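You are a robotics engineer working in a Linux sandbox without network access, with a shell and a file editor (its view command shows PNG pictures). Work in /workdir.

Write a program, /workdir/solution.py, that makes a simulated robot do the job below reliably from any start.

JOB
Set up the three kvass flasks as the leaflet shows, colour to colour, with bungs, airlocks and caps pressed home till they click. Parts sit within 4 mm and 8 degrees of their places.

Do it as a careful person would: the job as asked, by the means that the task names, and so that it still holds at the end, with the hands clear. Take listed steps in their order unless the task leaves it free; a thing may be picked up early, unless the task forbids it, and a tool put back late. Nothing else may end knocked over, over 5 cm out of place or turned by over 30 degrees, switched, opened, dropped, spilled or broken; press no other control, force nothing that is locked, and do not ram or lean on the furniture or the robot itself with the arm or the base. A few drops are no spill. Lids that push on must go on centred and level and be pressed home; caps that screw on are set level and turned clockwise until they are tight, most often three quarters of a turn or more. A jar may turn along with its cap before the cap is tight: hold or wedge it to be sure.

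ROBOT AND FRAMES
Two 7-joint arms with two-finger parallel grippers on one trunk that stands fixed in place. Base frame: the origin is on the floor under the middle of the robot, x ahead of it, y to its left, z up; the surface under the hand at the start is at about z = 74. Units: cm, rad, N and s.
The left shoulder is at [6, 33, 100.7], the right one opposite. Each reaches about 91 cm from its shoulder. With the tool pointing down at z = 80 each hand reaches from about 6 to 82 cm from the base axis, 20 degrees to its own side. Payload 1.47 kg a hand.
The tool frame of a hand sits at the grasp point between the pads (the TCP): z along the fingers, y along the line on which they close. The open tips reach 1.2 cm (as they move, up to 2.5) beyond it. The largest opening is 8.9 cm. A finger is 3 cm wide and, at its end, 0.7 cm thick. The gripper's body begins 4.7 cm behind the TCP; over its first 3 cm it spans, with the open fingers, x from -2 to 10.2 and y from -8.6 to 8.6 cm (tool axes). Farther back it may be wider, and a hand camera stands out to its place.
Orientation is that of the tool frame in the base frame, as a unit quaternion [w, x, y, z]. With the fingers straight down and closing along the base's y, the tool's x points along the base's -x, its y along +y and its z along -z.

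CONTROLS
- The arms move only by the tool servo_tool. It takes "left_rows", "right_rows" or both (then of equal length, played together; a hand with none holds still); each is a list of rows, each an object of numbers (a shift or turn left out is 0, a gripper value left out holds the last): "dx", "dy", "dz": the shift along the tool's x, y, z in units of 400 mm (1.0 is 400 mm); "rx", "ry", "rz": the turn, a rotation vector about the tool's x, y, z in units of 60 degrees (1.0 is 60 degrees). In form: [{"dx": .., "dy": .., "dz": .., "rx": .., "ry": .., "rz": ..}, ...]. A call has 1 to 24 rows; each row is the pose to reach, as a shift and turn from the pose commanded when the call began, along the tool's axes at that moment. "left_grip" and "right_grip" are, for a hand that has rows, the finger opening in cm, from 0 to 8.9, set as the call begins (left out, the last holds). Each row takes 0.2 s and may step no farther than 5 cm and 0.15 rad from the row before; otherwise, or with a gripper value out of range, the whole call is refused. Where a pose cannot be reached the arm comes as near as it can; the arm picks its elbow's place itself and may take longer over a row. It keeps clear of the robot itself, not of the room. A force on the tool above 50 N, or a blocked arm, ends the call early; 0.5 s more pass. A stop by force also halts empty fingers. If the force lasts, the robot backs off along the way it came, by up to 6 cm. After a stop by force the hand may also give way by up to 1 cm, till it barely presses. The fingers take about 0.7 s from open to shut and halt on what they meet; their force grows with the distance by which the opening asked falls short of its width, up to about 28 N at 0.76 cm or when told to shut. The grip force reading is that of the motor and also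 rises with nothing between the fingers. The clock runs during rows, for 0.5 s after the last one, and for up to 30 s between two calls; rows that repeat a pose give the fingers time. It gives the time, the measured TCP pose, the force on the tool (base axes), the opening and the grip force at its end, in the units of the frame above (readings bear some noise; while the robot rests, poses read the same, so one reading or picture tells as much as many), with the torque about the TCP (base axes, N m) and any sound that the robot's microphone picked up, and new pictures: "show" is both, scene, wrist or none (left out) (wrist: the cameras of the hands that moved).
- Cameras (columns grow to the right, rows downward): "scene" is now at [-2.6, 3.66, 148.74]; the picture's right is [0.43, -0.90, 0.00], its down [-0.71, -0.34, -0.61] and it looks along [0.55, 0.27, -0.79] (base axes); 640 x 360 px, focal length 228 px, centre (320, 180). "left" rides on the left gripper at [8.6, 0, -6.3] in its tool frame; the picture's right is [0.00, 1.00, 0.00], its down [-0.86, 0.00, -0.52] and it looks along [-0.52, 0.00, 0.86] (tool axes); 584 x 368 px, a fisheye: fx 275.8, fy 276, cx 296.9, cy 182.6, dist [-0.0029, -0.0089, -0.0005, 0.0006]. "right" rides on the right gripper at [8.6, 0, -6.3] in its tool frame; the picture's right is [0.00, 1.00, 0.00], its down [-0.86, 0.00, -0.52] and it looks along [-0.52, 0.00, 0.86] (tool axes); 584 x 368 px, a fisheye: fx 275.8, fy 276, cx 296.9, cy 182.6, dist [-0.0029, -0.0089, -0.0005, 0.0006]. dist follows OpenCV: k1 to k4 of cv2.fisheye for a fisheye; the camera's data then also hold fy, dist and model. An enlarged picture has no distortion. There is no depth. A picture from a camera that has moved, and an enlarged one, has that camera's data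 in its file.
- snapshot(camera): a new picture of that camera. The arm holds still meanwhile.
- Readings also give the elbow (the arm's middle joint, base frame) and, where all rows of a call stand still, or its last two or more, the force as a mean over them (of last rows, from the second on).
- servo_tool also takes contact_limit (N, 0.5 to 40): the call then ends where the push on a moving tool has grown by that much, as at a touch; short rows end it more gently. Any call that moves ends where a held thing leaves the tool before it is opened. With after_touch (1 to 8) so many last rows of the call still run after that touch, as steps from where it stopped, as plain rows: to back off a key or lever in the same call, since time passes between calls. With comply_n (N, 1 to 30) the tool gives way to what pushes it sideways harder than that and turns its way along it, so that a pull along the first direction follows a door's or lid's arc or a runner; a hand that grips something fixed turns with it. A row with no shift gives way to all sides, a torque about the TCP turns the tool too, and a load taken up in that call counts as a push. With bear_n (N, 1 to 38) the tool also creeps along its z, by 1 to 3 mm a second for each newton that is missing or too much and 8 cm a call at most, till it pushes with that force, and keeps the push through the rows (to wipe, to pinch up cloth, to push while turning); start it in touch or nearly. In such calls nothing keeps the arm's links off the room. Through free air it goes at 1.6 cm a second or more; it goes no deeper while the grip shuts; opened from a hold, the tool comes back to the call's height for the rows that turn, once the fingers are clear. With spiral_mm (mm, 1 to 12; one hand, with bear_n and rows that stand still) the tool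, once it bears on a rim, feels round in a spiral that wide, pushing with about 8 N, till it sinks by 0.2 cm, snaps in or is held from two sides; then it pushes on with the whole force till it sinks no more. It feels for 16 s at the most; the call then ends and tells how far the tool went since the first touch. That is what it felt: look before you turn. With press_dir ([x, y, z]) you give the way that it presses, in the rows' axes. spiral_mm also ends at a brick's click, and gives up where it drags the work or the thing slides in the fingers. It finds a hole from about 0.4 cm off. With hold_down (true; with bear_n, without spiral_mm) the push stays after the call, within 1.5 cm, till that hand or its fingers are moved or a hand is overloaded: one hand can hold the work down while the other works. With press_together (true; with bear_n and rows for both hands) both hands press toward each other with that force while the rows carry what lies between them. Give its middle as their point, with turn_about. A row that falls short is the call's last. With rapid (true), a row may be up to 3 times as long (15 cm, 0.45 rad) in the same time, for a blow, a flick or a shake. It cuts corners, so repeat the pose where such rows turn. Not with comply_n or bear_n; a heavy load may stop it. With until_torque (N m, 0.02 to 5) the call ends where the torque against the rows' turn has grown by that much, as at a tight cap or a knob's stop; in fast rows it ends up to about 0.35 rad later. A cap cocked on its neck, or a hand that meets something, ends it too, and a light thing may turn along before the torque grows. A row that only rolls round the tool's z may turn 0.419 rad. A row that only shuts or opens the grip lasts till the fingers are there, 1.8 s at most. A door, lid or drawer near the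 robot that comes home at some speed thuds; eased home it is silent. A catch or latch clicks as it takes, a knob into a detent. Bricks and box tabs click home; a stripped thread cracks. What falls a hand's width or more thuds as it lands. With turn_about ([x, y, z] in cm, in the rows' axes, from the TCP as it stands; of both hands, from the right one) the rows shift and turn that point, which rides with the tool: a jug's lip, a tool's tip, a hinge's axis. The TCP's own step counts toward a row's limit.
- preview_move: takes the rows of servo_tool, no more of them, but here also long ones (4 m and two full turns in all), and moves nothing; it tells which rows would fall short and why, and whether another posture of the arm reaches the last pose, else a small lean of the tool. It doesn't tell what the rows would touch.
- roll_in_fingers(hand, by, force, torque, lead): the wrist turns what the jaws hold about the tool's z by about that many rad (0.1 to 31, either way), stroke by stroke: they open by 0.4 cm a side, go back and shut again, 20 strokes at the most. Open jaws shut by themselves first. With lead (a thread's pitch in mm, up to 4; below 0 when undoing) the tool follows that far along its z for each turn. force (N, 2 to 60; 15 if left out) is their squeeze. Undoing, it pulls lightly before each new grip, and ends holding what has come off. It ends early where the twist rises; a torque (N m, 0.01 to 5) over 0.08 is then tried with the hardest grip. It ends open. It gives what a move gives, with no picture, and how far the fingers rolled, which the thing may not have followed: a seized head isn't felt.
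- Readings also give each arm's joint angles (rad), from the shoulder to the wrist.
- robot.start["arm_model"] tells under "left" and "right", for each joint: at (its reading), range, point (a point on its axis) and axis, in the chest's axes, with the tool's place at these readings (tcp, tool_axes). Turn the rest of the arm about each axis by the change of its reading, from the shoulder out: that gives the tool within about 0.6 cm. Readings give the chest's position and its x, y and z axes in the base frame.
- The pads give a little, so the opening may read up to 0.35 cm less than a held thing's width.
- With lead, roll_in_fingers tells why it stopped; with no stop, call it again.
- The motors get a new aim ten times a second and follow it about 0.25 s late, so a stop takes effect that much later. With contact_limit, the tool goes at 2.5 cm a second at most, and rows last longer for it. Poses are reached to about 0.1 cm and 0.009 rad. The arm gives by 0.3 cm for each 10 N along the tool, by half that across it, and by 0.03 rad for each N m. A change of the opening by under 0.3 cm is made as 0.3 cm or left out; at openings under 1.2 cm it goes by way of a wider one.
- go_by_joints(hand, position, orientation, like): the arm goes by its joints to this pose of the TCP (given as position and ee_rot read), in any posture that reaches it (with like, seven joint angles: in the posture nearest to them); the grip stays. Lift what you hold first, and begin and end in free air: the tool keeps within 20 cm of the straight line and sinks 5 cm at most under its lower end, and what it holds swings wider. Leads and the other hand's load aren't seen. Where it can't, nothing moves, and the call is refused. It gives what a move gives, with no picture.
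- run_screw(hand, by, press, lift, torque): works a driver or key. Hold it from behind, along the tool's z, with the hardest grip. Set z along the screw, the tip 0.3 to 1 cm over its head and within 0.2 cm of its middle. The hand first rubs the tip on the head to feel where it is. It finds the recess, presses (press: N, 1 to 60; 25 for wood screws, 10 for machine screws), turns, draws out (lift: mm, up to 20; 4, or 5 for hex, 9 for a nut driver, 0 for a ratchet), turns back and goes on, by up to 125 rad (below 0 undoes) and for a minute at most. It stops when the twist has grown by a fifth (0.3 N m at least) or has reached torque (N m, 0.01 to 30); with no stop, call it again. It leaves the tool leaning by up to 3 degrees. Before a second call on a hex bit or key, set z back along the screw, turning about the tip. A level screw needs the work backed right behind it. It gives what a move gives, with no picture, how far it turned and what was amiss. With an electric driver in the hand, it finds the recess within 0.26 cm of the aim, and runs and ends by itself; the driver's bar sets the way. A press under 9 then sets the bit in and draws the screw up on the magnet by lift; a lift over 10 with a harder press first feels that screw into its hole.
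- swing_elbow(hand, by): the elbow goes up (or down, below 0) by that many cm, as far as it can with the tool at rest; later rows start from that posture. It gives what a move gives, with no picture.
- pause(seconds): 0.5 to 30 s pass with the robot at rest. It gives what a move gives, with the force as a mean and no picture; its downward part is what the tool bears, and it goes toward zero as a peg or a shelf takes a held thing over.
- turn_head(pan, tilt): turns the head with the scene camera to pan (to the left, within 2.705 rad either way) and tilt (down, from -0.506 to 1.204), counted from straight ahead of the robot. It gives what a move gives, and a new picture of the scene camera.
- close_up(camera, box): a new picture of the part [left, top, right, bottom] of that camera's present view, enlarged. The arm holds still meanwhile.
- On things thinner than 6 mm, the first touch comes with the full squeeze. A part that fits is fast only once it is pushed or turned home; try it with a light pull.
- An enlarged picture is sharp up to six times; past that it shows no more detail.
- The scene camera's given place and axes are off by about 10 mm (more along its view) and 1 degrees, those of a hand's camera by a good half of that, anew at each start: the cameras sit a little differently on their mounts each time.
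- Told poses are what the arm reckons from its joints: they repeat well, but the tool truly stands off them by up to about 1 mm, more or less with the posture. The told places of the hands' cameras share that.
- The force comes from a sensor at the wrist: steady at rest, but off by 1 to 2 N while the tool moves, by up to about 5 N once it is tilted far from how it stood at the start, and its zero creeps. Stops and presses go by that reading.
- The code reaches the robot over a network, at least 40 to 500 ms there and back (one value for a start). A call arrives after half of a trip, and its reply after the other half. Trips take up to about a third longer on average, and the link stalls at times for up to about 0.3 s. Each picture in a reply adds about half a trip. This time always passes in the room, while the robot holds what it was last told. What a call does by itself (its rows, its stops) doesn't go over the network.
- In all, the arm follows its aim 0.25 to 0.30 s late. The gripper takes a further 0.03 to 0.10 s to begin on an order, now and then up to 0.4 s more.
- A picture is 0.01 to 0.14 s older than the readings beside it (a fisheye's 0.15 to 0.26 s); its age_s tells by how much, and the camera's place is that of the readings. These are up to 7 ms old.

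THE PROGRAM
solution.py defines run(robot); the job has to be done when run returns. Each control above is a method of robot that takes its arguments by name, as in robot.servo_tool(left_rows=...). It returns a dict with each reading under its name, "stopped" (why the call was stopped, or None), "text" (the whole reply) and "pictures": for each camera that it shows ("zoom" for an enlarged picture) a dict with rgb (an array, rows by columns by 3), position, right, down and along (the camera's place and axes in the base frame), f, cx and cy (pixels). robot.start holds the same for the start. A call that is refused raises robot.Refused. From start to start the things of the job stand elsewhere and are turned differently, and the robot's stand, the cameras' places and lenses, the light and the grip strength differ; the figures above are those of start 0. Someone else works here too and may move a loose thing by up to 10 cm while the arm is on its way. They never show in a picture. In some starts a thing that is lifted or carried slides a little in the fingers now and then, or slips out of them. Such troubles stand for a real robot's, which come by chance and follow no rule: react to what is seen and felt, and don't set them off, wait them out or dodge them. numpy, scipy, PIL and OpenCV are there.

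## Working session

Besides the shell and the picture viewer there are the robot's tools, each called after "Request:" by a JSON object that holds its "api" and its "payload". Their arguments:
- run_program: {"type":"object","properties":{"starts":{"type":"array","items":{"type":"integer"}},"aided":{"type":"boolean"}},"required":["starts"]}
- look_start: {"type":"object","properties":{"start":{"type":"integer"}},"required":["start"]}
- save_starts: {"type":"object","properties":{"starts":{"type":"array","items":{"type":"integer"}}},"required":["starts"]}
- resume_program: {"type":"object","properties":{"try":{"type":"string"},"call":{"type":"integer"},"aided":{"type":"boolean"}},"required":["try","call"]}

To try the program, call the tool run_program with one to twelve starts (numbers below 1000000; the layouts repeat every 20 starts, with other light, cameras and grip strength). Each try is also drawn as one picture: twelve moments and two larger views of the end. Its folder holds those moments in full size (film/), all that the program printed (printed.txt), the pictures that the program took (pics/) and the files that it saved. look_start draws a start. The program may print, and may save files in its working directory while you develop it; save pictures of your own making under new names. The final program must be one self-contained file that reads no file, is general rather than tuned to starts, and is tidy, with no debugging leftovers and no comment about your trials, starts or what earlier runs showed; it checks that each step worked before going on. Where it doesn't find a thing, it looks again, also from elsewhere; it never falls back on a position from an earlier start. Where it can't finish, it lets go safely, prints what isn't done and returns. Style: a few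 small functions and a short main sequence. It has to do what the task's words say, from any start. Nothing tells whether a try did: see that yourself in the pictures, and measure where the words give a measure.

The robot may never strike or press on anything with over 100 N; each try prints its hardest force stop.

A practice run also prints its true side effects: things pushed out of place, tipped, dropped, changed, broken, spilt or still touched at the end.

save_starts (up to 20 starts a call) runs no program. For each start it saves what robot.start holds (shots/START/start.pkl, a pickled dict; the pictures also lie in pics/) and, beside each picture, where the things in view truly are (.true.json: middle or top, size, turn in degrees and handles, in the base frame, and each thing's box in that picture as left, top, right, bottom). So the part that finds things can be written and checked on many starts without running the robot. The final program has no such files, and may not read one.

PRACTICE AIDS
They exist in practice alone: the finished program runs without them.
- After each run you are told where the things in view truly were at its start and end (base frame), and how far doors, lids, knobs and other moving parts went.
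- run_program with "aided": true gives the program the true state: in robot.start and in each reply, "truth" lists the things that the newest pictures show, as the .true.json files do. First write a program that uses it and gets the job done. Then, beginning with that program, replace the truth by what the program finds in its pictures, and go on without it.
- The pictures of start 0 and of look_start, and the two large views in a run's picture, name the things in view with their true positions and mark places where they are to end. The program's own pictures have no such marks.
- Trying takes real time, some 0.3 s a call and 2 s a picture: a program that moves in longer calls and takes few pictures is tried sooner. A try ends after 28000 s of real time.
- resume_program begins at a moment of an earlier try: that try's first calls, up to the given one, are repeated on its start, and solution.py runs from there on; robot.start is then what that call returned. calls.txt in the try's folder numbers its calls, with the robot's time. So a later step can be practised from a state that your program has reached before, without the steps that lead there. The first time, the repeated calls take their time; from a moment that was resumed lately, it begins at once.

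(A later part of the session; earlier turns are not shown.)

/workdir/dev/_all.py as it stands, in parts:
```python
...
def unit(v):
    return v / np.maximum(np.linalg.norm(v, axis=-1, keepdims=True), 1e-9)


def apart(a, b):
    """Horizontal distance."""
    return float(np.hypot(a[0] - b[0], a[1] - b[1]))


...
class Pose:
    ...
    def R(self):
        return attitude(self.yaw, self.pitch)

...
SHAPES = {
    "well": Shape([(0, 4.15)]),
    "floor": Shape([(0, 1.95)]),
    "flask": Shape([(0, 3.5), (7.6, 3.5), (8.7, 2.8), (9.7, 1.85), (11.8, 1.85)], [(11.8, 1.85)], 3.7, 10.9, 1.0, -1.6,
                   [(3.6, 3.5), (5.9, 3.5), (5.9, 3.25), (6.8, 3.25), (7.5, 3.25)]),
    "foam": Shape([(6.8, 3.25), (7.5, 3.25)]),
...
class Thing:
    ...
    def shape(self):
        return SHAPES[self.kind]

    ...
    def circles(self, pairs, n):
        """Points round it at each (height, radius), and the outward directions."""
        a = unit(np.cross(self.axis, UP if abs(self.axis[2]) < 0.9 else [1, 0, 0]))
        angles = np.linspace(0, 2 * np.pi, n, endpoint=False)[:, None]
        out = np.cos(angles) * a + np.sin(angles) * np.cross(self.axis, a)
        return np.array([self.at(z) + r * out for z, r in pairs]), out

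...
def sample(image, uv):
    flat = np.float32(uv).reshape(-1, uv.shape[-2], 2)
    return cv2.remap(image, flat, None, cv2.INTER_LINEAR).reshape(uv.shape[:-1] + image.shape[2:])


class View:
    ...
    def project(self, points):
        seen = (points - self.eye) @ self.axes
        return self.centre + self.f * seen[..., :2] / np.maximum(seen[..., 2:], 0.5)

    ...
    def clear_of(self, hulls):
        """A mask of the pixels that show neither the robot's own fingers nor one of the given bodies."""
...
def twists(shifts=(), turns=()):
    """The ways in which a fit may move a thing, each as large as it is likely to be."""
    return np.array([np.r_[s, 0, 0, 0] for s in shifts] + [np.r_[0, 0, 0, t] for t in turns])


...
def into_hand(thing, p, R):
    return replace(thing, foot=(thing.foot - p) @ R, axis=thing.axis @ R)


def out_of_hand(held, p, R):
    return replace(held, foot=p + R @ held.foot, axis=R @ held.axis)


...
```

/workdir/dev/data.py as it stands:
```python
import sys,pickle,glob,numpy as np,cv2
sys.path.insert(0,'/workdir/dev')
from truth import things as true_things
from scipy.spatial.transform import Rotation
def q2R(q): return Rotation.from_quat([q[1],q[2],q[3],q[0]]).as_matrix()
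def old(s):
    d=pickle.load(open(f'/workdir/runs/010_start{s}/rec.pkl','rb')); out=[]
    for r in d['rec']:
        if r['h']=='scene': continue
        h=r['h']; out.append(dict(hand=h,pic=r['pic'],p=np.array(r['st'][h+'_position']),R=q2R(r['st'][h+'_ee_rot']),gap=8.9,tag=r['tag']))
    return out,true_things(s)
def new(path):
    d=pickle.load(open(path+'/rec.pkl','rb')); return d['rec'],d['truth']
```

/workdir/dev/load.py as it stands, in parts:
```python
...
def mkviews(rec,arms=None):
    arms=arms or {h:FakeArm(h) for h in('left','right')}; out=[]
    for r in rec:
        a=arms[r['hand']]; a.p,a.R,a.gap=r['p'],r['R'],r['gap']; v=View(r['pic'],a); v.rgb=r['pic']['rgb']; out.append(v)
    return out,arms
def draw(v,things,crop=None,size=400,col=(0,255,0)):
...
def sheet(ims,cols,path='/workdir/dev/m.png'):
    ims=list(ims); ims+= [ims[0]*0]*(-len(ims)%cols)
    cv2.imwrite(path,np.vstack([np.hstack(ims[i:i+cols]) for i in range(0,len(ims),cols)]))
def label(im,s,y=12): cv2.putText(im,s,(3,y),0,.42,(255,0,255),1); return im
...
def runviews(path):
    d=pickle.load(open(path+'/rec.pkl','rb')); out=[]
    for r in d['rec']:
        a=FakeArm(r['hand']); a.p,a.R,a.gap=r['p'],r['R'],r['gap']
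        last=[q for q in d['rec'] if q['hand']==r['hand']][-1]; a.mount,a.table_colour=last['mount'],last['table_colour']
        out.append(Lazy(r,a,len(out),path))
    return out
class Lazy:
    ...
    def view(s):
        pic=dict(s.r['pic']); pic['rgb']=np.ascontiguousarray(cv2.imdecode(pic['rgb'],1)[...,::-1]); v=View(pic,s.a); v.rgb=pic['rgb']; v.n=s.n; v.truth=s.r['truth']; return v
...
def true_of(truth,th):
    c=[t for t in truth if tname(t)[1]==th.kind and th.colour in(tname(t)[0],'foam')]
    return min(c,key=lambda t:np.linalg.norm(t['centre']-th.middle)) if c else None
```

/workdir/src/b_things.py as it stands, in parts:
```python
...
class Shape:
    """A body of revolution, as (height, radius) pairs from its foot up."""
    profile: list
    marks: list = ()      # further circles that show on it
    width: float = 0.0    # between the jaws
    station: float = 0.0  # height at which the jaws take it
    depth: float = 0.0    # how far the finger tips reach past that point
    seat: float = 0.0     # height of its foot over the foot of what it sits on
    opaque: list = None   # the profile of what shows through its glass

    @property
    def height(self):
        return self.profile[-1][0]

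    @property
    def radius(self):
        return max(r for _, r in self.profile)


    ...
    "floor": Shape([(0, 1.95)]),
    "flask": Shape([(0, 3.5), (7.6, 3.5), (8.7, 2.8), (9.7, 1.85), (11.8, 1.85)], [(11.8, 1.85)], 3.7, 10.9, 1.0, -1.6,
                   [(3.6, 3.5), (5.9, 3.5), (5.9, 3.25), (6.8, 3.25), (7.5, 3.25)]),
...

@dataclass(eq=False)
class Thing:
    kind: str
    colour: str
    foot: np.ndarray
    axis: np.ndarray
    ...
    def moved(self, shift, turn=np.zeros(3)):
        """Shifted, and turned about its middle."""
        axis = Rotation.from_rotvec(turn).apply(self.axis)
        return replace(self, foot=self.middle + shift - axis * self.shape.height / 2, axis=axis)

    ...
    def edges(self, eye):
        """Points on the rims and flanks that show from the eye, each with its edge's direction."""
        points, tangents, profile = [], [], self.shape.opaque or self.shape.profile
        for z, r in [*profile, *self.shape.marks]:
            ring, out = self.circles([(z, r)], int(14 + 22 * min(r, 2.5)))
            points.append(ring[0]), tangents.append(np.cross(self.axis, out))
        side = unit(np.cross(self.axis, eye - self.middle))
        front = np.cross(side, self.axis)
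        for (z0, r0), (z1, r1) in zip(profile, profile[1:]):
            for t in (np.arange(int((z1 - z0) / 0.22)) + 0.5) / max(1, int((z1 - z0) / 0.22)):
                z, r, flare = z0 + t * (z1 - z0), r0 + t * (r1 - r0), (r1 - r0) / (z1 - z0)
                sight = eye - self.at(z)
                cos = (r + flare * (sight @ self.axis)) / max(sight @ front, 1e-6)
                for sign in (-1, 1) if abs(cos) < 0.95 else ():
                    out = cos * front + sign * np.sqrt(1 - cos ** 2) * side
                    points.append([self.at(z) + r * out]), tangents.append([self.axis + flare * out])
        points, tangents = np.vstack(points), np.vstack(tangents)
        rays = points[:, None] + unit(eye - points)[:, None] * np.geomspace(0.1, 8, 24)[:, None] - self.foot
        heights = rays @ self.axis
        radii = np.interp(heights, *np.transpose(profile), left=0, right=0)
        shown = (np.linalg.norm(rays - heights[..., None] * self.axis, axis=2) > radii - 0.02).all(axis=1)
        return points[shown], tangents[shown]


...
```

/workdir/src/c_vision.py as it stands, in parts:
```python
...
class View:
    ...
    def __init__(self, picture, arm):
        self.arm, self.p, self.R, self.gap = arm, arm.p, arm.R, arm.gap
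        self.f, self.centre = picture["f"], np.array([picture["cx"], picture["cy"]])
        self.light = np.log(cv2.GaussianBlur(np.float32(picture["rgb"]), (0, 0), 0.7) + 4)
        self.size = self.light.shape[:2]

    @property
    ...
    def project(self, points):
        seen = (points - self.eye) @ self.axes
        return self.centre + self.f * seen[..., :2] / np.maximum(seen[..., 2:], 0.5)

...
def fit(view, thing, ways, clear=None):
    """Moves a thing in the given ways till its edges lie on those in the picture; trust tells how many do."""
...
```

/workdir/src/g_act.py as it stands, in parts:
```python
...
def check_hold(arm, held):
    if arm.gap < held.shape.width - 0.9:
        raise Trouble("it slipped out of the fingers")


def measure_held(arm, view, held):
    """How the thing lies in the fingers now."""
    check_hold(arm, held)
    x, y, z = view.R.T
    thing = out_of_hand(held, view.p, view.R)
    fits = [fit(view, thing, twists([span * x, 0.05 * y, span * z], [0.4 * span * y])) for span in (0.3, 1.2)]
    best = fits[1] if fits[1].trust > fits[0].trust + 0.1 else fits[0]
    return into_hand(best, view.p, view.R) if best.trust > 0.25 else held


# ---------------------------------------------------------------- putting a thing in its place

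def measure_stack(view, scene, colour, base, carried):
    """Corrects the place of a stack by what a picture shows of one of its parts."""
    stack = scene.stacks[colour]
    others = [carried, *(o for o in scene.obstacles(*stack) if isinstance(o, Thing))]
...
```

View /workdir/dev/m.png

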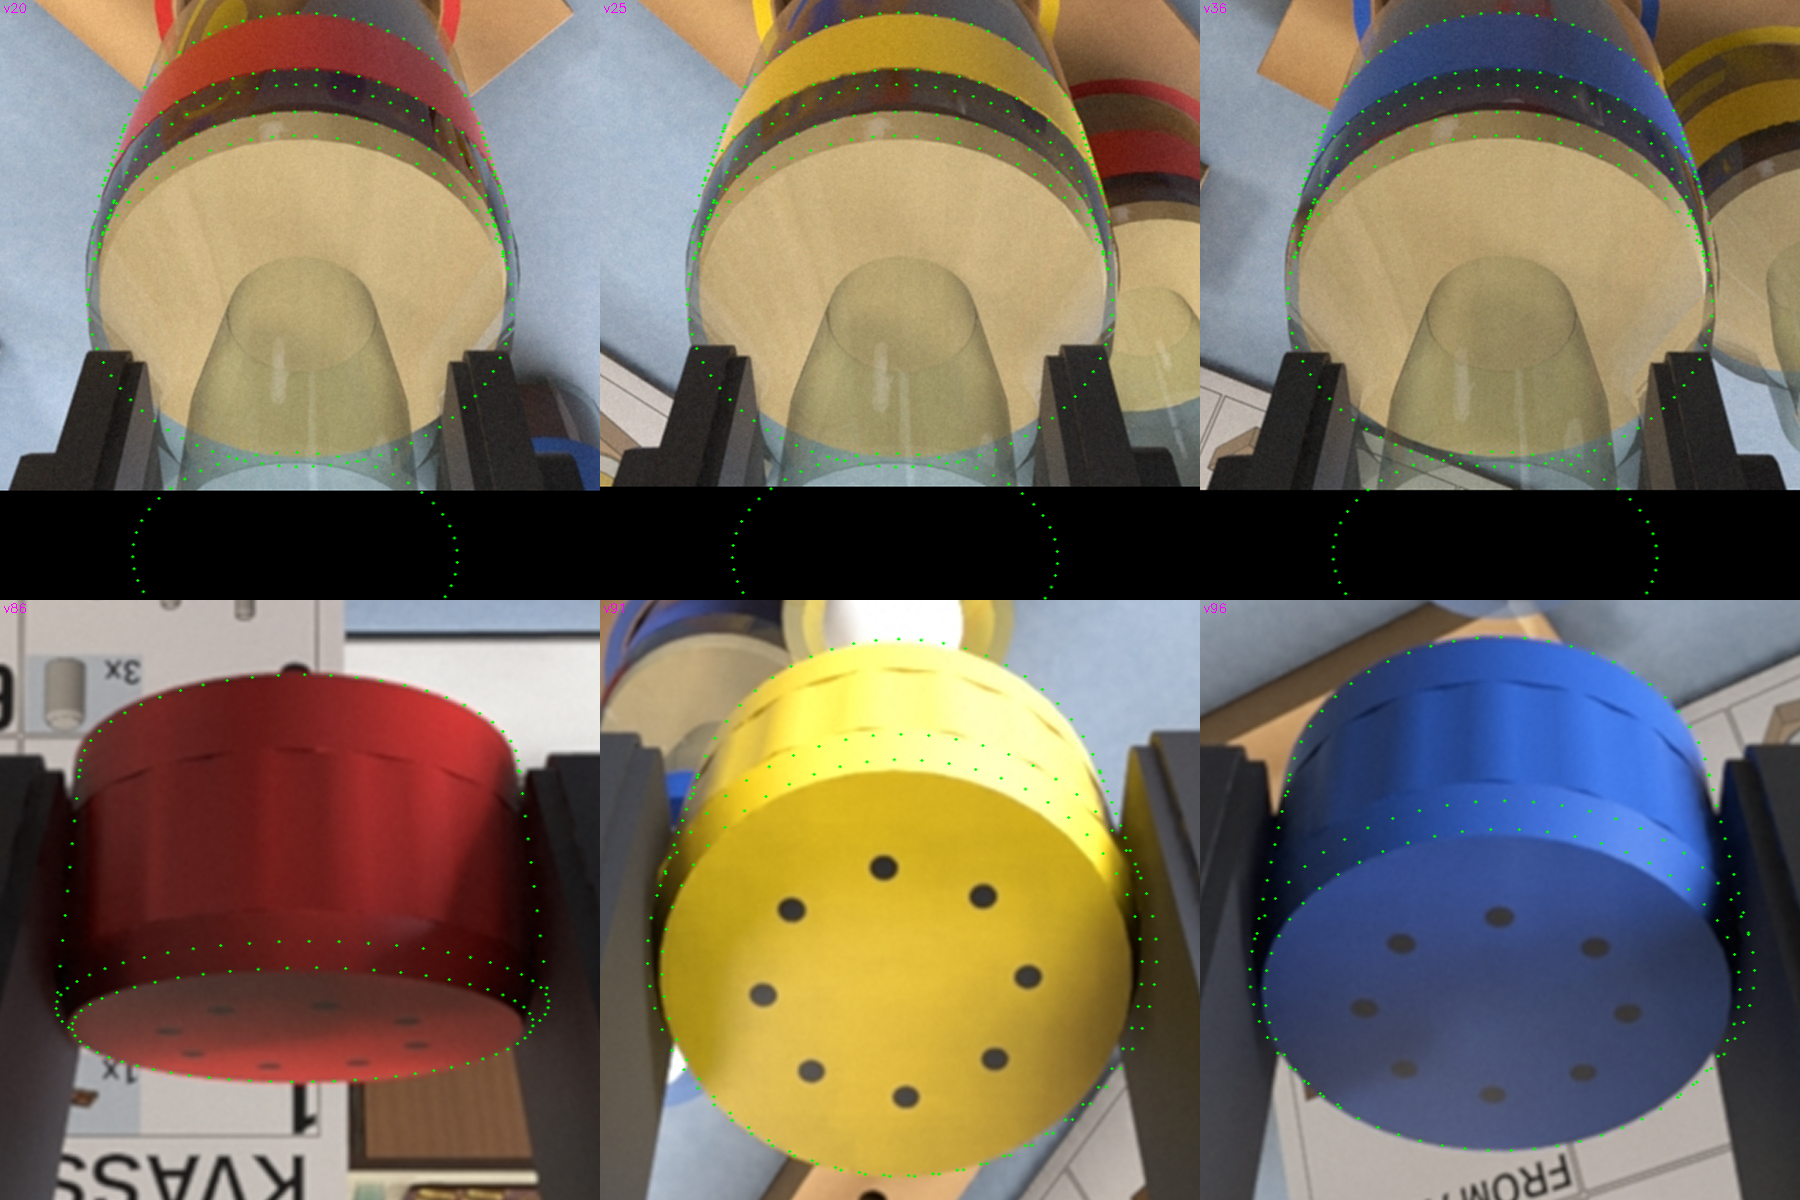

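```bash
cd /workdir/dev && cat > t2.py <<'E'
from load import *
V=runviews('/workdir/runs/012_start0'); obs={}; seen=set()
for L in V:
    for w,i,o,ways in L.fits:
        if w=='measure_held' and i.kind!='bung' and (str(i),L.n//3) not in seen and (str(i),L.n//3-1) not in seen:
            seen.add((str(i),L.n//3)); obs.setdefault(i.kind,[]).append((L.view(),i))
        if w in('pick','put_in_place') and o.trust>0.4 and np.linalg.norm(L.view().eye-o.middle)<19: obs.setdefault(o.kind,[]).append((L.view(),o))
rings={'flask':[(3.6,3.5),(5.9,3.5),(6.8,3.25),(7.5,3.25),(11.8,1.85),(11.8,1.5)],'cap':[(0,2.15),(2.05,2.15),(2.4,1.95)],'bung':[(0,1.25),(1.2,1.9),(2.4,1.9),(2.4,.65)],
 'airlock':[(0,.35),(2.2,.8),(3.0,1.6),(3.4,1.8),(7,1.8),(7.6,.47)],'bell':[(0,1.05)]}
for k,rs in rings.items():
    for z,r in rs:
        S=np.zeros((25,25)); dz=np.linspace(-.3,.3,25)
        for v,t in obs[k]:
            prof=t.shape.opaque or t.shape.profile
            ring,out=t.circles([(z,r)],90); P=ring[0]
            rays=P[:,None]+unit(v.eye-P)[:,None]*np.geomspace(0.3,8,24)[:,None]-t.foot; h=rays@t.axis
            ok=(np.linalg.norm(rays-h[...,None]*t.axis,axis=2)>np.interp(h,*np.transpose(prof),left=0,right=0)-.05).all(1)
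            ok&=sample(v.clear_of([]),v.project(P)[None])[0]>.99
            if ok.sum()<8: continue
            P,out=P[ok],out[ok]; tan=np.cross(t.axis,out); n=unit(v.project(P+.01*tan)-v.project(P))[:,::-1]*[1,-1]
            Q=P[None,None]+dz[:,None,None,None]*t.axis+dz[None,:,None,None]*out; uv=v.project(Q).reshape(625,-1,2)
            e=np.linalg.norm(sample(v.light,uv+n)-sample(v.light,uv-n),axis=2)
            S+=np.tanh(e/.2).mean(1).reshape(25,25)
        i,j=np.unravel_index(S.argmax(),S.shape); print(k,(z,r),'->(%.2f,%.2f) %.2f at nominal %.2f; r at z0 %.2f; z at r0 %.2f'%(z+dz[i],r+dz[j],S.max()/len(obs[k]),S[12,12]/len(obs[k]),r+dz[S[12].argmax()],z+dz[S[:,12].argmax()]),len(obs[k]))
E
python3 t2.py
```

```text
flask (3.6, 3.5) ->(3.58,3.48) 0.89 at nominal 0.88; r at z0 3.48; z at r0 3.65 7
flask (5.9, 3.5) ->(5.78,3.48) 0.92 at nominal 0.89; r at z0 3.50; z at r0 5.85 7
flask (6.8, 3.25) ->(6.75,3.25) 0.97 at nominal 0.96; r at z0 3.25; z at r0 6.75 7
flask (7.5, 3.25) ->(7.38,3.12) 0.79 at nominal 0.38; r at z0 3.17; z at r0 7.62 7
flask (11.8, 1.85) ->(11.73,1.60) 0.67 at nominal 0.35; r at z0 1.68; z at r0 11.95 7
flask (11.8, 1.5) ->(11.73,1.60) 0.66 at nominal 0.30; r at z0 1.68; z at r0 11.62 7
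cap (0, 2.15) ->(-0.03,2.12) 0.84 at nominal 0.81; r at z0 2.15; z at r0 0.00 10
cap (2.05, 2.15) ->(2.00,2.12) 0.62 at nominal 0.54; r at z0 2.12; z at r0 2.02 10
cap (2.4, 1.95) ->(2.42,1.95) 0.79 at nominal 0.68; r at z0 1.97; z at r0 2.42 10
bung (0, 1.25) ->(0.02,1.32) 0.56 at nominal 0.21; r at z0 1.32; z at r0 -0.12 5
bung (1.2, 1.9) ->(1.17,1.90) 0.92 at nominal 0.92; r at z0 1.90; z at r0 1.17 5
bung (2.4, 1.9) ->(2.40,1.90) 0.83 at nominal 0.83; r at z0 1.90; z at r0 2.40 5
bung (2.4, 0.65) ->(2.27,0.50) 0.96 at nominal 0.52; r at z0 0.68; z at r0 2.45 5
airlock (0, 0.35) ->(0.10,0.35) 0.58 at nominal 0.32; r at z0 0.22; z at r0 0.10 9
airlock (2.2, 0.8) ->(2.28,0.80) 0.74 at nominal 0.47; r at z0 0.70; z at r0 2.28 9
airlock (3.0, 1.6) ->(2.98,1.60) 0.83 at nominal 0.80; r at z0 1.62; z at r0 2.98 9
airlock (3.4, 1.8) ->(3.40,1.80) 0.75 at nominal 0.75; r at z0 1.80; z at r0 3.40 9
airlock (7, 1.8) ->(7.03,1.80) 0.56 at nominal 0.56; r at z0 1.80; z at r0 7.03 9
airlock (7.6, 0.47) ->(7.65,0.32) 0.45 at nominal 0.29; r at z0 0.39; z at r0 7.52 9
bell (0, 1.05) ->(-0.22,1.07) 0.87 at nominal 0.32; r at z0 1.12; z at r0 -0.27 5
```

```bash
cd /workdir/dev && cat truth.py; python3 - <<'E'
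from load import *
for s in (1,12):
    for t in true_things(s):
        if 'airlock' in t['name']: print(s,t)
rec,T=old(1); V,arms=mkviews(rec)
t=[t for t in T if 'yellow airlock' in t['name']][0]; c=np.array(t['centre'])
ims=[]
for v in V:
    uv=v.project(c)
    if (uv>30).all() and (uv<np.array(v.size[::-1])-30).all(): ims.append(draw(v,[],(c,9),400))
sheet(ims[:4],4)
E
```

```text
import json, pickle, numpy as np
def things(s):
    T={}
    for c in ['scene','left','right']:
        d=json.load(open(f'/workdir/shots/{s}/pics/000_{c}.true.json'))
        for t in d['things']:
            T[(t['name'],tuple(t['centre']))]=t
    return [T[k] for k in sorted(T)]
1 {'name': 'blue airlock', 'centre': [33.4, -11.8, 75.8], 'size': [3.6, 3.6, 7.6], 'yaw': -95.0, 'tilt': 90, 'foot_top_z': [74.0, 77.6], 'box': [332, -1, 377, 62]}
1 {'name': 'red airlock', 'centre': [46.7, -17.9, 75.8], 'size': [3.6, 3.6, 7.6], 'yaw': -145.0, 'tilt': 90, 'foot_top_z': [73.6, 77.9], 'box': [271, 113, 324, 155]}
1 {'name': 'yellow airlock', 'centre': [59.8, -25.8, 78.3], 'size': [3.6, 3.6, 7.6], 'yaw': 137.0, 'tilt': 3, 'foot_top_z': [74.4, 82.3], 'box': [229, 206, 258, 246]}
12 {'name': 'blue airlock', 'centre': [71.3, -34.7, 75.8], 'size': [3.6, 3.6, 7.6], 'yaw': -44.0, 'tilt': 90, 'foot_top_z': [73.6, 77.9], 'box': [185, 229, 219, 259]}
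12 {'name': 'red airlock', 'centre': [68.0, -25.3, 78.4], 'size': [3.6, 3.6, 7.6], 'yaw': -90.0, 'tilt': 0, 'foot_top_z': [74.6, 82.1], 'box': [229, 230, 255, 262]}
12 {'name': 'yellow airlock', 'centre': [56.8, -16.9, 75.8], 'size': [3.6, 3.6, 7.6], 'yaw': -144.0, 'tilt': 90, 'foot_top_z': [73.6, 77.9], 'box': [271, 158, 314, 192]}
```

View /workdir/dev/m.png

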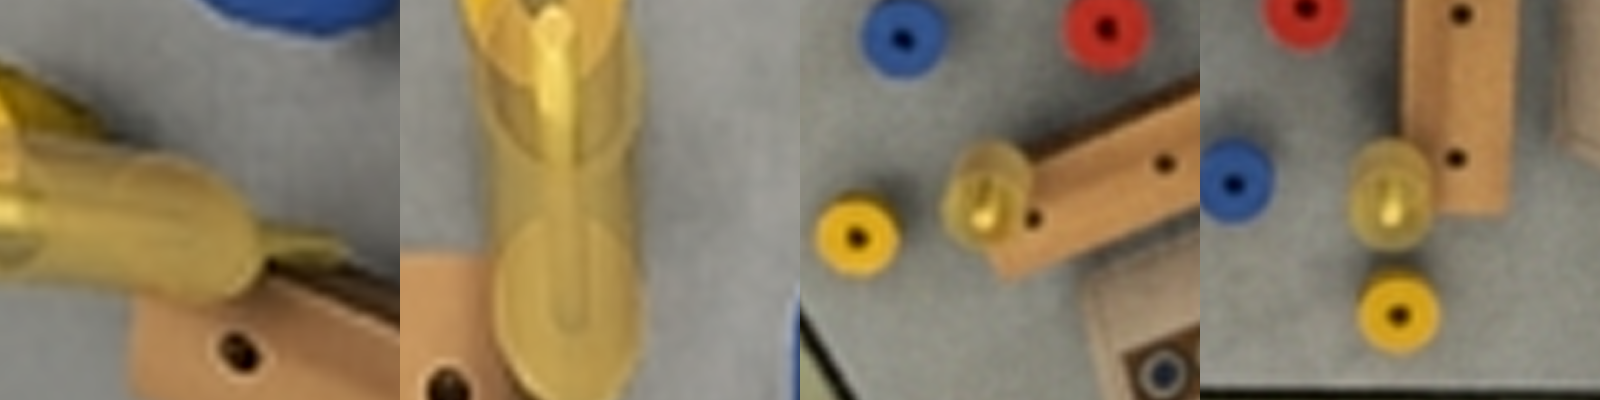

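```bash
cd /workdir && python3 - <<'E'
import re
def sub(path,a,b,n=1):
    s=open(path).read(); assert s.count(a)>=1,(path,a); open(path,'w').write(s.replace(a,b) if n==0 else s.replace(a,b,n))
B='src/b_things.py'
s=open(B).read()
i,j=s.index('    "flask": Shape('),s.index('}\n\n\n@dataclass(eq=False)\nclass Thing')
s=s[:i]+'''    "flask": Shape([(0, 3.5), (7.6, 3.5), (8.7, 2.8), (9.7, 1.85), (11.8, 1.85)], [(11.8, 1.68)], 3.7, 10.9, 1.0, -1.6,
                   [(3.6, 3.49), (5.87, 3.49), (6.77, 3.25), (7.5, 3.17)]),
    "foam": Shape([(6.8, 3.25), (7.5, 3.17)]),
    "band": Shape([(3.6, 3.5), (5.9, 3.5)]),
    "bung": Shape([(0, 1.3), (1.2, 1.32), (1.2, 1.9), (2.4, 1.9)], [(2.4, 0.68)], 3.8, 1.8, 0.4, 10.6, squeeze=3.5),
    "airlock": Shape([(0.05, 0.35), (0.18, 0.47), (2.27, 0.47), (2.27, 0.8), (3.0, 0.8), (3.0, 1.6), (3.4, 1.8),
                      (7.02, 1.8), (7.02, 0.47), (7.45, 0.47), (7.6, 0.36)], [], 3.6, 4.9, 1.2, 0.2),
    "bell": Shape([(0, 1.08), (2.6, 1.08), (2.9, 1.0), (3.15, 0.85), (3.3, 0.65), (3.4, 0.35)], [], 2.1, 2.4, 0.6, 4.6,
                  smooth=True),
    "cap": Shape([(0, 2.14), (2.02, 2.14), (2.4, 1.96)], [], 4.3, 1.4, 0.8, 6.3),
'''+s[j:]
s=s.replace('''    opaque: list = None   # the profile of what shows through its glass
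''','''    opaque: list = None   # the profile of what shows through its glass
    squeeze: float = 0.0  # the opening to ask of the jaws, if it is soft
    smooth: bool = False  # only its outline shows
''')
s=s.replace('''        rays = points[:, None] + unit(eye - points)[:, None] * np.geomspace(0.1, 8, 24)[:, None] - self.foot
''','''        along = np.r_[np.geomspace(0.1, 8, 24), -np.geomspace(0.1, 3, 12 * self.shape.smooth)]
        rays = points[:, None] + unit(eye - points)[:, None] * along[:, None] - self.foot
''')
open(B,'w').write(s)
C='src/c_vision.py'
sub(C,'''        self.size = self.light.shape[:2]
''','''        self.size, self.squash = self.light.shape[:2], 1.0
''')
sub(C,'''self.centre + self.f * seen[..., :2] / np.maximum(seen[..., 2:], 0.5)''','''self.centre + self.f * seen[..., :2] * [self.squash, 1] / np.maximum(seen[..., 2:], 0.5)''')
E
cd dev && cat > t1.py <<'E'
from load import *
V=runviews('/workdir/runs/012_start0'); ims=[]
for L in V:
    for w,i,o,ways in L.fits[:1]:
        if w in('pick','put_in_place') and o.kind=='bell':
            v=L.view(); t=fit(v,o,ways); tr=true_of(v.truth,t); print(L.n,w,t.middle-tr['centre'],round(t.trust,2),'eye',v.eye-t.middle)
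            ims.append(label(draw(v,[t],(t.middle,2.6),300),f'v{L.n}'))
        if w=='measure_held' and o.kind=='bell' and L.n in(71,76,81):
            v=L.view(); ims.append(label(draw(v,[i],(i.middle,2.6),300),f'v{L.n}'))
sheet(ims,6)
E
python3 t1.py
```

```text
69 pick [ 0.16 -0.04 -0.02] 0.83 eye [-5.9   1.39 20.52]
70 pick [ 0.18 -0.05 -0.02] 0.72 eye [-5.86  1.5  10.59]
73 put_in_place [-0.04 -0.07 -0.02] 0.84 eye [ 1.68  6.41 18.22]
74 pick [ 0.19 -0.06 -0.02] 0.8 eye [-8.34  2.31 18.71]
75 pick [ 0.22 -0.09 -0.02] 0.67 eye [-8.    2.2   8.62]
78 put_in_place [ 0.2  -0.08 -0.02] 0.76 eye [-8.46  2.1  16.06]
79 pick [ 0.22 -0.06 -0.02] 0.81 eye [-7.24  4.31 18.68]
80 pick [ 0.24 -0.08 -0.02] 0.69 eye [-7.17  4.08  8.64]
83 put_in_place [ 0.22 -0.13 -0.02] 0.71 eye [-8.32  4.69 15.45]
```

View /workdir/dev/m.png

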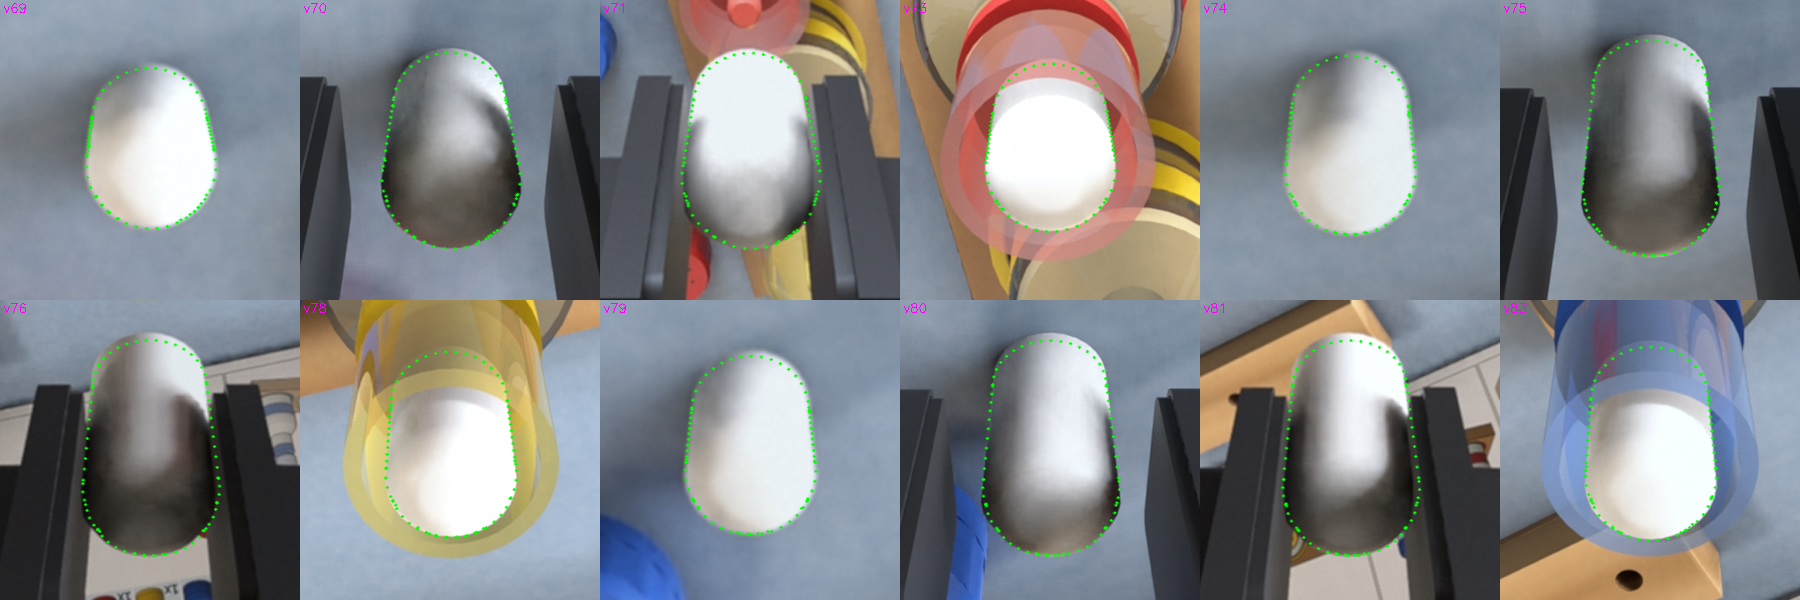

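```bash
cd /workdir/dev && cat > t1.py <<'E'
from load import *
V=runviews('/workdir/runs/012_start0'); D=[]
for L in V:
    for w,i,o,ways in L.fits[:1]:
        if w in('pick','put_in_place') and o.kind=='bell': D.append((L.view(),o,ways))
for prof in ([(0,1.06),(2.9,1.06),(3.2,.95),(3.4,.7)],[(0,1.06),(3.0,1.06),(3.25,.97),(3.4,.8)],[(0,1.06),(3.1,1.06),(3.4,.8)],[(0,1.06),(3.2,1.06),(3.4,.9)],[(0,1.06),(2.8,1.06),(3.4,.75)],[(0,1.1),(2.9,1.1),(3.4,.7)],[(0,1.06),(3.4,1.0)]):
    SHAPES['bell'].profile=prof; E=[]
    for v,o,ways in D:
        t=fit(v,o,ways); E.append([*(t.middle-true_of(v.truth,t)['centre'])[:2],t.trust])
    E=np.array(E); print(prof,E.mean(0),E[:,0],E[:,2])
E
python3 t1.py
```

```text
[(0, 1.06), (2.9, 1.06), (3.2, 0.95), (3.4, 0.7)] [ 0.07 -0.02  0.93] [ 0.09  0.07 -0.02  0.09  0.07  0.07  0.12  0.08  0.09] [0.96 0.84 0.99 0.97 0.92 0.94 0.88 0.93 0.93]
[(0, 1.06), (3.0, 1.06), (3.25, 0.97), (3.4, 0.8)] [ 0.04 -0.01  0.84] [ 0.06  0.02 -0.01  0.07 -0.04  0.06  0.1   0.02  0.09] [0.94 0.71 1.   0.89 0.58 0.89 0.92 0.79 0.88]
[(0, 1.06), (3.1, 1.06), (3.4, 0.8)] [ 0.04 -0.    0.85] [ 0.03  0.07 -0.01  0.06  0.02  0.03  0.07  0.04  0.07] [0.91 0.71 0.99 0.86 0.57 0.96 0.88 0.75 0.99]
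[(0, 1.06), (3.2, 1.06), (3.4, 0.9)] [-0.03 -0.    0.7 ] [-0.   -0.08  0.   -0.03 -0.16 -0.05  0.04 -0.01 -0.02] [0.87 0.52 0.84 0.84 0.52 0.79 0.81 0.31 0.8 ]
[(0, 1.06), (2.8, 1.06), (3.4, 0.75)] [ 0.1  -0.04  0.79] [ 0.12  0.09 -0.04  0.17  0.08  0.14  0.19  0.08  0.12] [0.86 0.78 0.82 0.84 0.79 0.68 0.79 0.8  0.74]
[(0, 1.1), (2.9, 1.1), (3.4, 0.7)] [ 0.14 -0.05  0.71] [ 0.11  0.1  -0.02  0.1   0.12  0.52  0.12  0.13  0.13] [0.81 0.62 0.87 0.72 0.55 0.66 0.77 0.67 0.74]
[(0, 1.06), (3.4, 1.0)] [-0.06  0.04  0.64] [ 0.   -0.17  0.02 -0.07  0.07 -0.12 -0.02 -0.19 -0.1 ] [0.59 0.67 0.71 0.65 0.65 0.72 0.68 0.4  0.71]
```

```bash
cd /workdir && python3 - <<'E'
def sub(path,a,b):
    s=open(path).read(); assert s.count(a)==1,(path,a); open(path,'w').write(s.replace(a,b))
sub('src/b_things.py','''[(0, 1.08), (2.6, 1.08), (2.9, 1.0), (3.15, 0.85), (3.3, 0.65), (3.4, 0.35)], [], 2.1, 2.4, 0.6, 4.6,
                  smooth=True),''','''[(0, 1.06), (2.92, 1.06), (3.22, 0.95), (3.4, 0.72)], [], 2.1, 2.4, 0.6, 4.6, smooth=True),''')
G='src/g_act.py'
s=open(G).read()
i,j=s.index('def measure_held'),s.index('# ---------------------------------------------------------------- putting a thing')
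s=s[:i]+'''def measure_held(arm, view, held):
    """How the thing lies in the fingers: as before, unless the picture shows that it has slid."""
    check_hold(arm, held)
    x, y, z = view.R.T
    thing, clear = out_of_hand(held, view.p, view.R), view.clear_of([])
    view.squash = min(1.0, (arm.gap + 0.08) / held.shape.width) if held.shape.squeeze else 1.0
    best = fit(view, thing, twists([0.06 * x, 0.05 * y, 0.06 * z]), clear)
    for span in (0.4, 1.2):
        slid = fit(view, thing, twists([span * x, 0.05 * y, span * z], [0.35 * span * y]), clear)
        best = slid if slid.trust > max(best.trust + 0.12, 0.4) else best
    view.squash = 1.0
    return into_hand(best, view.p, view.R) if best.trust > 0.3 else held


'''+s[j:]
open(G,'w').write(s)
E
cd dev && cat > t3.py <<'E'
from load import *
import time
V=runviews('/workdir/runs/012_start0'); rng=np.random.default_rng(1); last=None; res={}
t0=time.time()
for L in V:
    f=[f for f in L.fits if f[0]=='measure_held']
    if not f: continue
    v=L.view(); i=f[0][1]
    if last is None or L.n>last+1: held=into_hand(i,v.p,v.R)
    last=L.n
    if L.n==47: continue
    v.arm.gap=v.gap; row=[]
    for k in range(9):
        a=0 if k==0 else (.4 if k<5 else 1)
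        p=held.moved(np.array([rng.uniform(-a,a),0,rng.uniform(-a,a)]),np.array([0,rng.uniform(-a,a)*.3,0]))
        o=measure_held(v.arm,v,p)
        row.append('%4.2f/%2.0f'%(apart(out_of_hand(o,v.p,v.R).foot,out_of_hand(held,v.p,v.R).foot),np.degrees(np.arccos(np.clip(o.axis@held.axis,-1,1)))))
        if k==0: row.append('(%.2f)'%o.trust)
    print(L.n,'%-8s'%held.kind,*row)
print(time.time()-t0)
E
python3 t3.py
```

```text
20 flask    0.04/ 0 (0.79) 0.08/ 0 0.07/ 0 0.07/ 0 0.07/ 0 0.04/ 0 0.12/ 1 0.09/ 0 0.18/ 1
21 flask    0.03/ 0 (0.72) 0.10/ 0 0.10/ 0 0.10/ 0 0.10/ 0 0.09/ 0 0.10/ 0 0.10/ 0 0.03/ 1
25 flask    0.04/ 0 (0.76) 0.06/ 0 0.07/ 0 0.07/ 0 0.06/ 0 0.06/ 0 0.05/ 0 0.08/ 0 0.07/ 0
26 flask    0.04/ 0 (0.66) 0.06/ 0 0.05/ 0 0.05/ 0 0.05/ 0 0.09/ 0 0.06/ 0 0.05/ 0 0.06/ 0
36 flask    0.03/ 0 (0.68) 0.03/ 0 0.09/ 2 0.15/ 1 0.04/ 0 0.05/ 0 0.06/ 0 0.04/ 0 0.09/ 0
37 flask    0.02/ 0 (0.69) 0.01/ 0 0.02/ 0 0.02/ 0 0.01/ 0 0.02/ 0 0.03/ 0 0.02/ 0 0.10/ 1
41 bung     0.03/ 0 (0.84) 0.13/ 1 0.13/ 1 0.15/ 2 0.14/ 1 0.72/22 0.63/20 0.13/ 1 0.12/ 1
42 bung     0.05/ 0 (0.90) 0.07/ 0 0.07/ 0 0.07/ 0 0.07/ 0 0.07/ 0 0.07/ 0 0.08/ 0 0.07/ 0
46 bung     0.03/ 0 (0.85) 0.07/ 0 0.08/ 0 0.07/ 0 0.08/ 0 0.08/ 0 0.08/ 0 1.20/28 0.09/ 0
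51 bung     0.04/ 0 (0.77) 0.04/ 0 0.04/ 0 0.04/ 0 0.04/ 0 0.04/ 0 0.35/16 0.04/ 0 0.81/ 6
52 bung     0.05/ 0 (0.85) 0.05/ 0 0.05/ 0 0.05/ 0 0.05/ 0 0.05/ 0 0.05/ 0 0.62/16 2.05/36
56 airlock  0.08/ 0 (0.85) 0.08/ 1 0.14/ 0 0.14/ 0 0.14/ 0 0.14/ 0 0.14/ 0 1.06/17 0.14/ 0
57 airlock  0.09/ 0 (0.90) 0.12/ 0 0.12/ 0 0.12/ 0 0.12/ 0 0.12/ 0 0.12/ 0 0.12/ 0 0.12/ 0
61 airlock  0.04/ 0 (0.89) 0.03/ 1 0.12/ 0 0.04/ 1 0.20/ 1 0.06/ 0 0.03/ 1 0.03/ 1 0.98/ 9
62 airlock  0.04/ 0 (0.83) 0.04/ 0 0.15/ 2 0.04/ 0 0.14/ 2 0.04/ 0 0.04/ 0 0.78/ 8 0.04/ 0
66 airlock  0.03/ 0 (0.84) 0.09/ 1 0.14/ 1 0.15/ 1 0.31/ 1 0.09/ 1 0.11/ 1 0.15/ 1 0.56/ 4
67 airlock  0.04/ 0 (0.82) 0.09/ 1 0.11/ 2 0.09/ 1 0.07/ 1 0.10/ 1 0.30/ 1 0.10/ 1 0.20/ 1
71 bell     0.09/ 0 (0.91) 0.08/ 3 0.04/ 6 0.04/ 6 0.10/ 1 2.13/25 0.05/ 1 0.11/ 8 0.05/ 6
72 bell     0.07/ 0 (1.00) 0.09/ 1 0.08/ 0 0.09/ 1 0.09/ 1 0.91/29 0.35/ 0 0.06/ 7 0.09/ 1
76 bell     0.12/ 0 (0.97) 0.14/ 0 0.14/ 0 0.14/ 1 0.07/ 0 0.14/ 1 0.22/ 4 0.02/ 9 0.15/ 1
77 bell     0.14/ 0 (0.93) 0.12/ 1 0.20/ 4 0.09/ 3 0.11/ 2 0.21/ 3 0.91/15 0.19/22 0.11/ 2
81 bell     0.13/ 0 (0.90) 0.15/ 2 0.19/ 0 0.25/ 4 0.18/ 0 0.55/25 1.32/11 0.18/ 0 0.18/ 0
82 bell     0.15/ 0 (0.92) 0.16/ 1 0.16/ 0 0.29/ 5 0.20/ 1 0.09/ 3 0.13/ 2 0.23/ 3 0.20/ 2
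86 cap      0.06/ 0 (0.86) 0.07/ 0 0.07/ 0 0.08/ 0 0.07/ 0 0.07/ 0 0.07/ 0 0.07/ 0 0.07/ 0
87 cap      0.15/ 0 (0.84) 0.14/ 0 0.14/ 0 0.14/ 0 0.14/ 0 0.14/ 0 0.60/25 0.14/ 0 0.14/ 0
91 cap      0.07/ 0 (0.92) 0.05/ 1 0.05/ 1 0.08/ 2 0.05/ 1 0.05/ 1 0.06/ 1 0.05/ 1 0.55/19
92 cap      0.05/ 0 (0.88) 0.05/ 1 0.05/ 1 0.05/ 1 0.05/ 1 0.05/ 1 0.05/ 1 0.05/ 1 0.36/ 5
96 cap      0.05/ 0 (0.96) 0.07/ 0 0.07/ 0 0.07/ 0 0.07/ 0 0.07/ 0 0.07/ 0 0.64/32 0.11/31
97 cap      0.08/ 0 (0.94) 0.09/ 0 0.09/ 0 0.09/ 0 0.09/ 0 0.18/34 0.58/ 4 0.09/ 0 0.19/24
22.074674367904663
```

```bash
cd /workdir && python3 - <<'E'
def sub(path,a,b):
    s=open(path).read(); assert s.count(a)==1,(path,a); open(path,'w').write(s.replace(a,b))
sub('src/g_act.py','''    for span in (0.4, 1.2):
        slid = fit(view, thing, twists([span * x, 0.05 * y, span * z], [0.35 * span * y]), clear)
        best = slid if slid.trust > max(best.trust + 0.12, 0.4) else best
''','''    for span, tilt in ((0.4, 0), (1.3, 0), (1.3, -0.2), (1.3, 0.2), (1.3, -0.4), (1.3, 0.4)):
        slid = fit(view, thing.moved(0, tilt * y), twists([span * x, 0.05 * y, span * z], [0.12 * y]), clear)
        slid = fit(view, slid, twists([0.3 * x, 0.05 * y, 0.3 * z], [0.1 * y]), clear)
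        best = slid if slid.trust > max(best.trust + 0.1, 0.45) else best
        if best.trust > 0.8:
            break
''')
E
cd dev && sed -i 's/k<5 else 1/k<3 else 1/' t3.py && python3 t3.py
```

```text
20 flask    0.04/ 0 (0.79) 0.07/ 0 0.07/ 0 0.07/ 0 0.07/ 0 0.08/ 0 0.07/ 0 0.08/ 0 0.07/ 0
21 flask    0.03/ 0 (0.72) 0.11/ 0 0.11/ 0 0.10/ 0 0.08/ 0 0.10/ 0 0.09/ 0 0.10/ 0 0.10/ 0
25 flask    0.04/ 0 (0.76) 0.06/ 0 0.06/ 0 0.06/ 0 0.06/ 0 0.08/ 1 0.06/ 0 0.05/ 0 0.05/ 0
26 flask    0.04/ 0 (0.66) 0.05/ 0 0.06/ 0 0.06/ 0 0.05/ 0 0.06/ 0 0.06/ 0 0.06/ 0 0.05/ 0
36 flask    0.03/ 0 (0.68) 0.05/ 0 0.09/ 2 0.05/ 0 0.05/ 0 0.03/ 0 0.06/ 0 0.05/ 0 0.04/ 0
37 flask    0.02/ 0 (0.69) 0.01/ 0 0.01/ 0 0.02/ 0 0.01/ 0 0.01/ 0 0.02/ 0 0.02/ 0 0.02/ 0
41 bung     0.03/ 0 (0.84) 0.12/ 1 0.12/ 1 0.32/ 4 0.13/ 1 0.13/ 1 0.12/ 1 0.05/ 0 0.11/ 1
42 bung     0.05/ 0 (0.90) 0.07/ 0 0.07/ 0 0.07/ 0 0.07/ 0 0.07/ 0 0.07/ 0 0.07/ 0 0.08/ 0
46 bung     0.03/ 0 (0.85) 0.07/ 0 0.08/ 0 0.07/ 0 0.07/ 0 0.08/ 0 0.09/ 0 0.08/ 0 0.07/ 0
51 bung     0.04/ 0 (0.77) 0.04/ 0 0.05/ 0 0.04/ 0 0.04/ 0 0.05/ 0 0.04/ 0 0.04/ 0 0.04/ 0
52 bung     0.05/ 0 (0.85) 0.05/ 0 0.05/ 0 0.05/ 0 0.05/ 0 0.05/ 0 0.05/ 0 0.05/ 0 0.05/ 0
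56 airlock  0.08/ 0 (0.85) 0.14/ 0 0.14/ 0 0.14/ 0 0.12/ 2 0.14/ 0 0.14/ 0 0.14/ 0 0.14/ 0
57 airlock  0.09/ 0 (0.90) 0.12/ 0 0.12/ 0 0.12/ 0 0.12/ 0 0.12/ 0 0.12/ 0 0.12/ 0 0.12/ 0
61 airlock  0.04/ 0 (0.89) 0.02/ 1 0.03/ 1 0.07/ 1 0.04/ 1 0.03/ 1 0.02/ 1 0.05/ 0 0.16/ 1
62 airlock  0.04/ 0 (0.83) 0.04/ 0 0.15/ 2 0.04/ 0 0.04/ 0 0.04/ 0 0.04/ 0 0.04/ 0 0.04/ 0
66 airlock  0.03/ 0 (0.84) 0.13/ 1 0.14/ 1 0.18/ 0 0.33/ 1 0.11/ 1 0.09/ 1 0.13/ 1 0.23/ 0
67 airlock  0.04/ 0 (0.82) 0.10/ 1 0.10/ 2 0.10/ 1 0.10/ 1 0.10/ 2 0.10/ 1 0.10/ 1 0.11/ 2
71 bell     0.09/ 0 (0.91) 0.08/ 3 0.03/ 6 0.06/ 6 0.03/ 5 0.06/ 8 0.04/ 6 0.10/ 7 0.08/ 4
72 bell     0.07/ 0 (1.00) 0.09/ 1 0.09/ 1 0.08/ 7 0.10/ 1 0.09/ 1 0.03/ 5 0.11/ 1 0.09/ 1
76 bell     0.12/ 0 (0.97) 0.15/ 0 0.15/ 1 0.21/ 4 0.15/ 0 0.15/ 0 0.21/ 4 0.04/ 8 0.09/ 3
77 bell     0.14/ 0 (0.93) 0.12/ 1 0.10/ 2 0.08/ 3 0.12/ 2 0.13/ 1 0.17/14 0.26/21 0.12/ 2
81 bell     0.13/ 0 (0.90) 0.17/ 1 0.18/ 0 0.16/ 1 0.18/ 0 0.54/25 0.41/23 0.06/ 7 0.19/ 0
82 bell     0.15/ 0 (0.92) 0.15/ 1 0.15/ 1 0.25/ 3 0.07/ 5 0.14/ 1 0.14/ 2 0.25/ 3 0.14/ 1
86 cap      0.06/ 0 (0.86) 0.08/ 0 0.08/ 0 0.08/ 0 0.08/ 0 0.07/ 0 0.08/ 0 0.08/ 0 0.07/ 0
87 cap      0.14/ 0 (0.94) 0.14/ 0 0.14/ 0 0.14/ 0 0.14/ 0 0.14/ 0 0.14/ 0 0.14/ 0 0.14/ 0
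91 cap      0.07/ 0 (0.92) 0.05/ 1 0.05/ 1 0.05/ 1 0.05/ 1 0.05/ 1 0.05/ 1 0.05/ 1 0.05/ 1
92 cap      0.05/ 0 (0.88) 0.05/ 1 0.05/ 1 0.05/ 1 0.05/ 1 0.05/ 1 0.05/ 1 0.05/ 1 0.35/ 5
96 cap      0.05/ 0 (0.96) 0.07/ 0 0.07/ 0 0.07/ 0 0.07/ 0 0.07/ 0 0.07/ 0 0.07/ 0 0.07/ 0
97 cap      0.08/ 0 (0.94) 0.09/ 0 0.09/ 0 0.09/ 0 0.09/ 0 0.09/ 0 0.09/ 0 0.09/ 0 0.09/ 0
51.17886805534363
```

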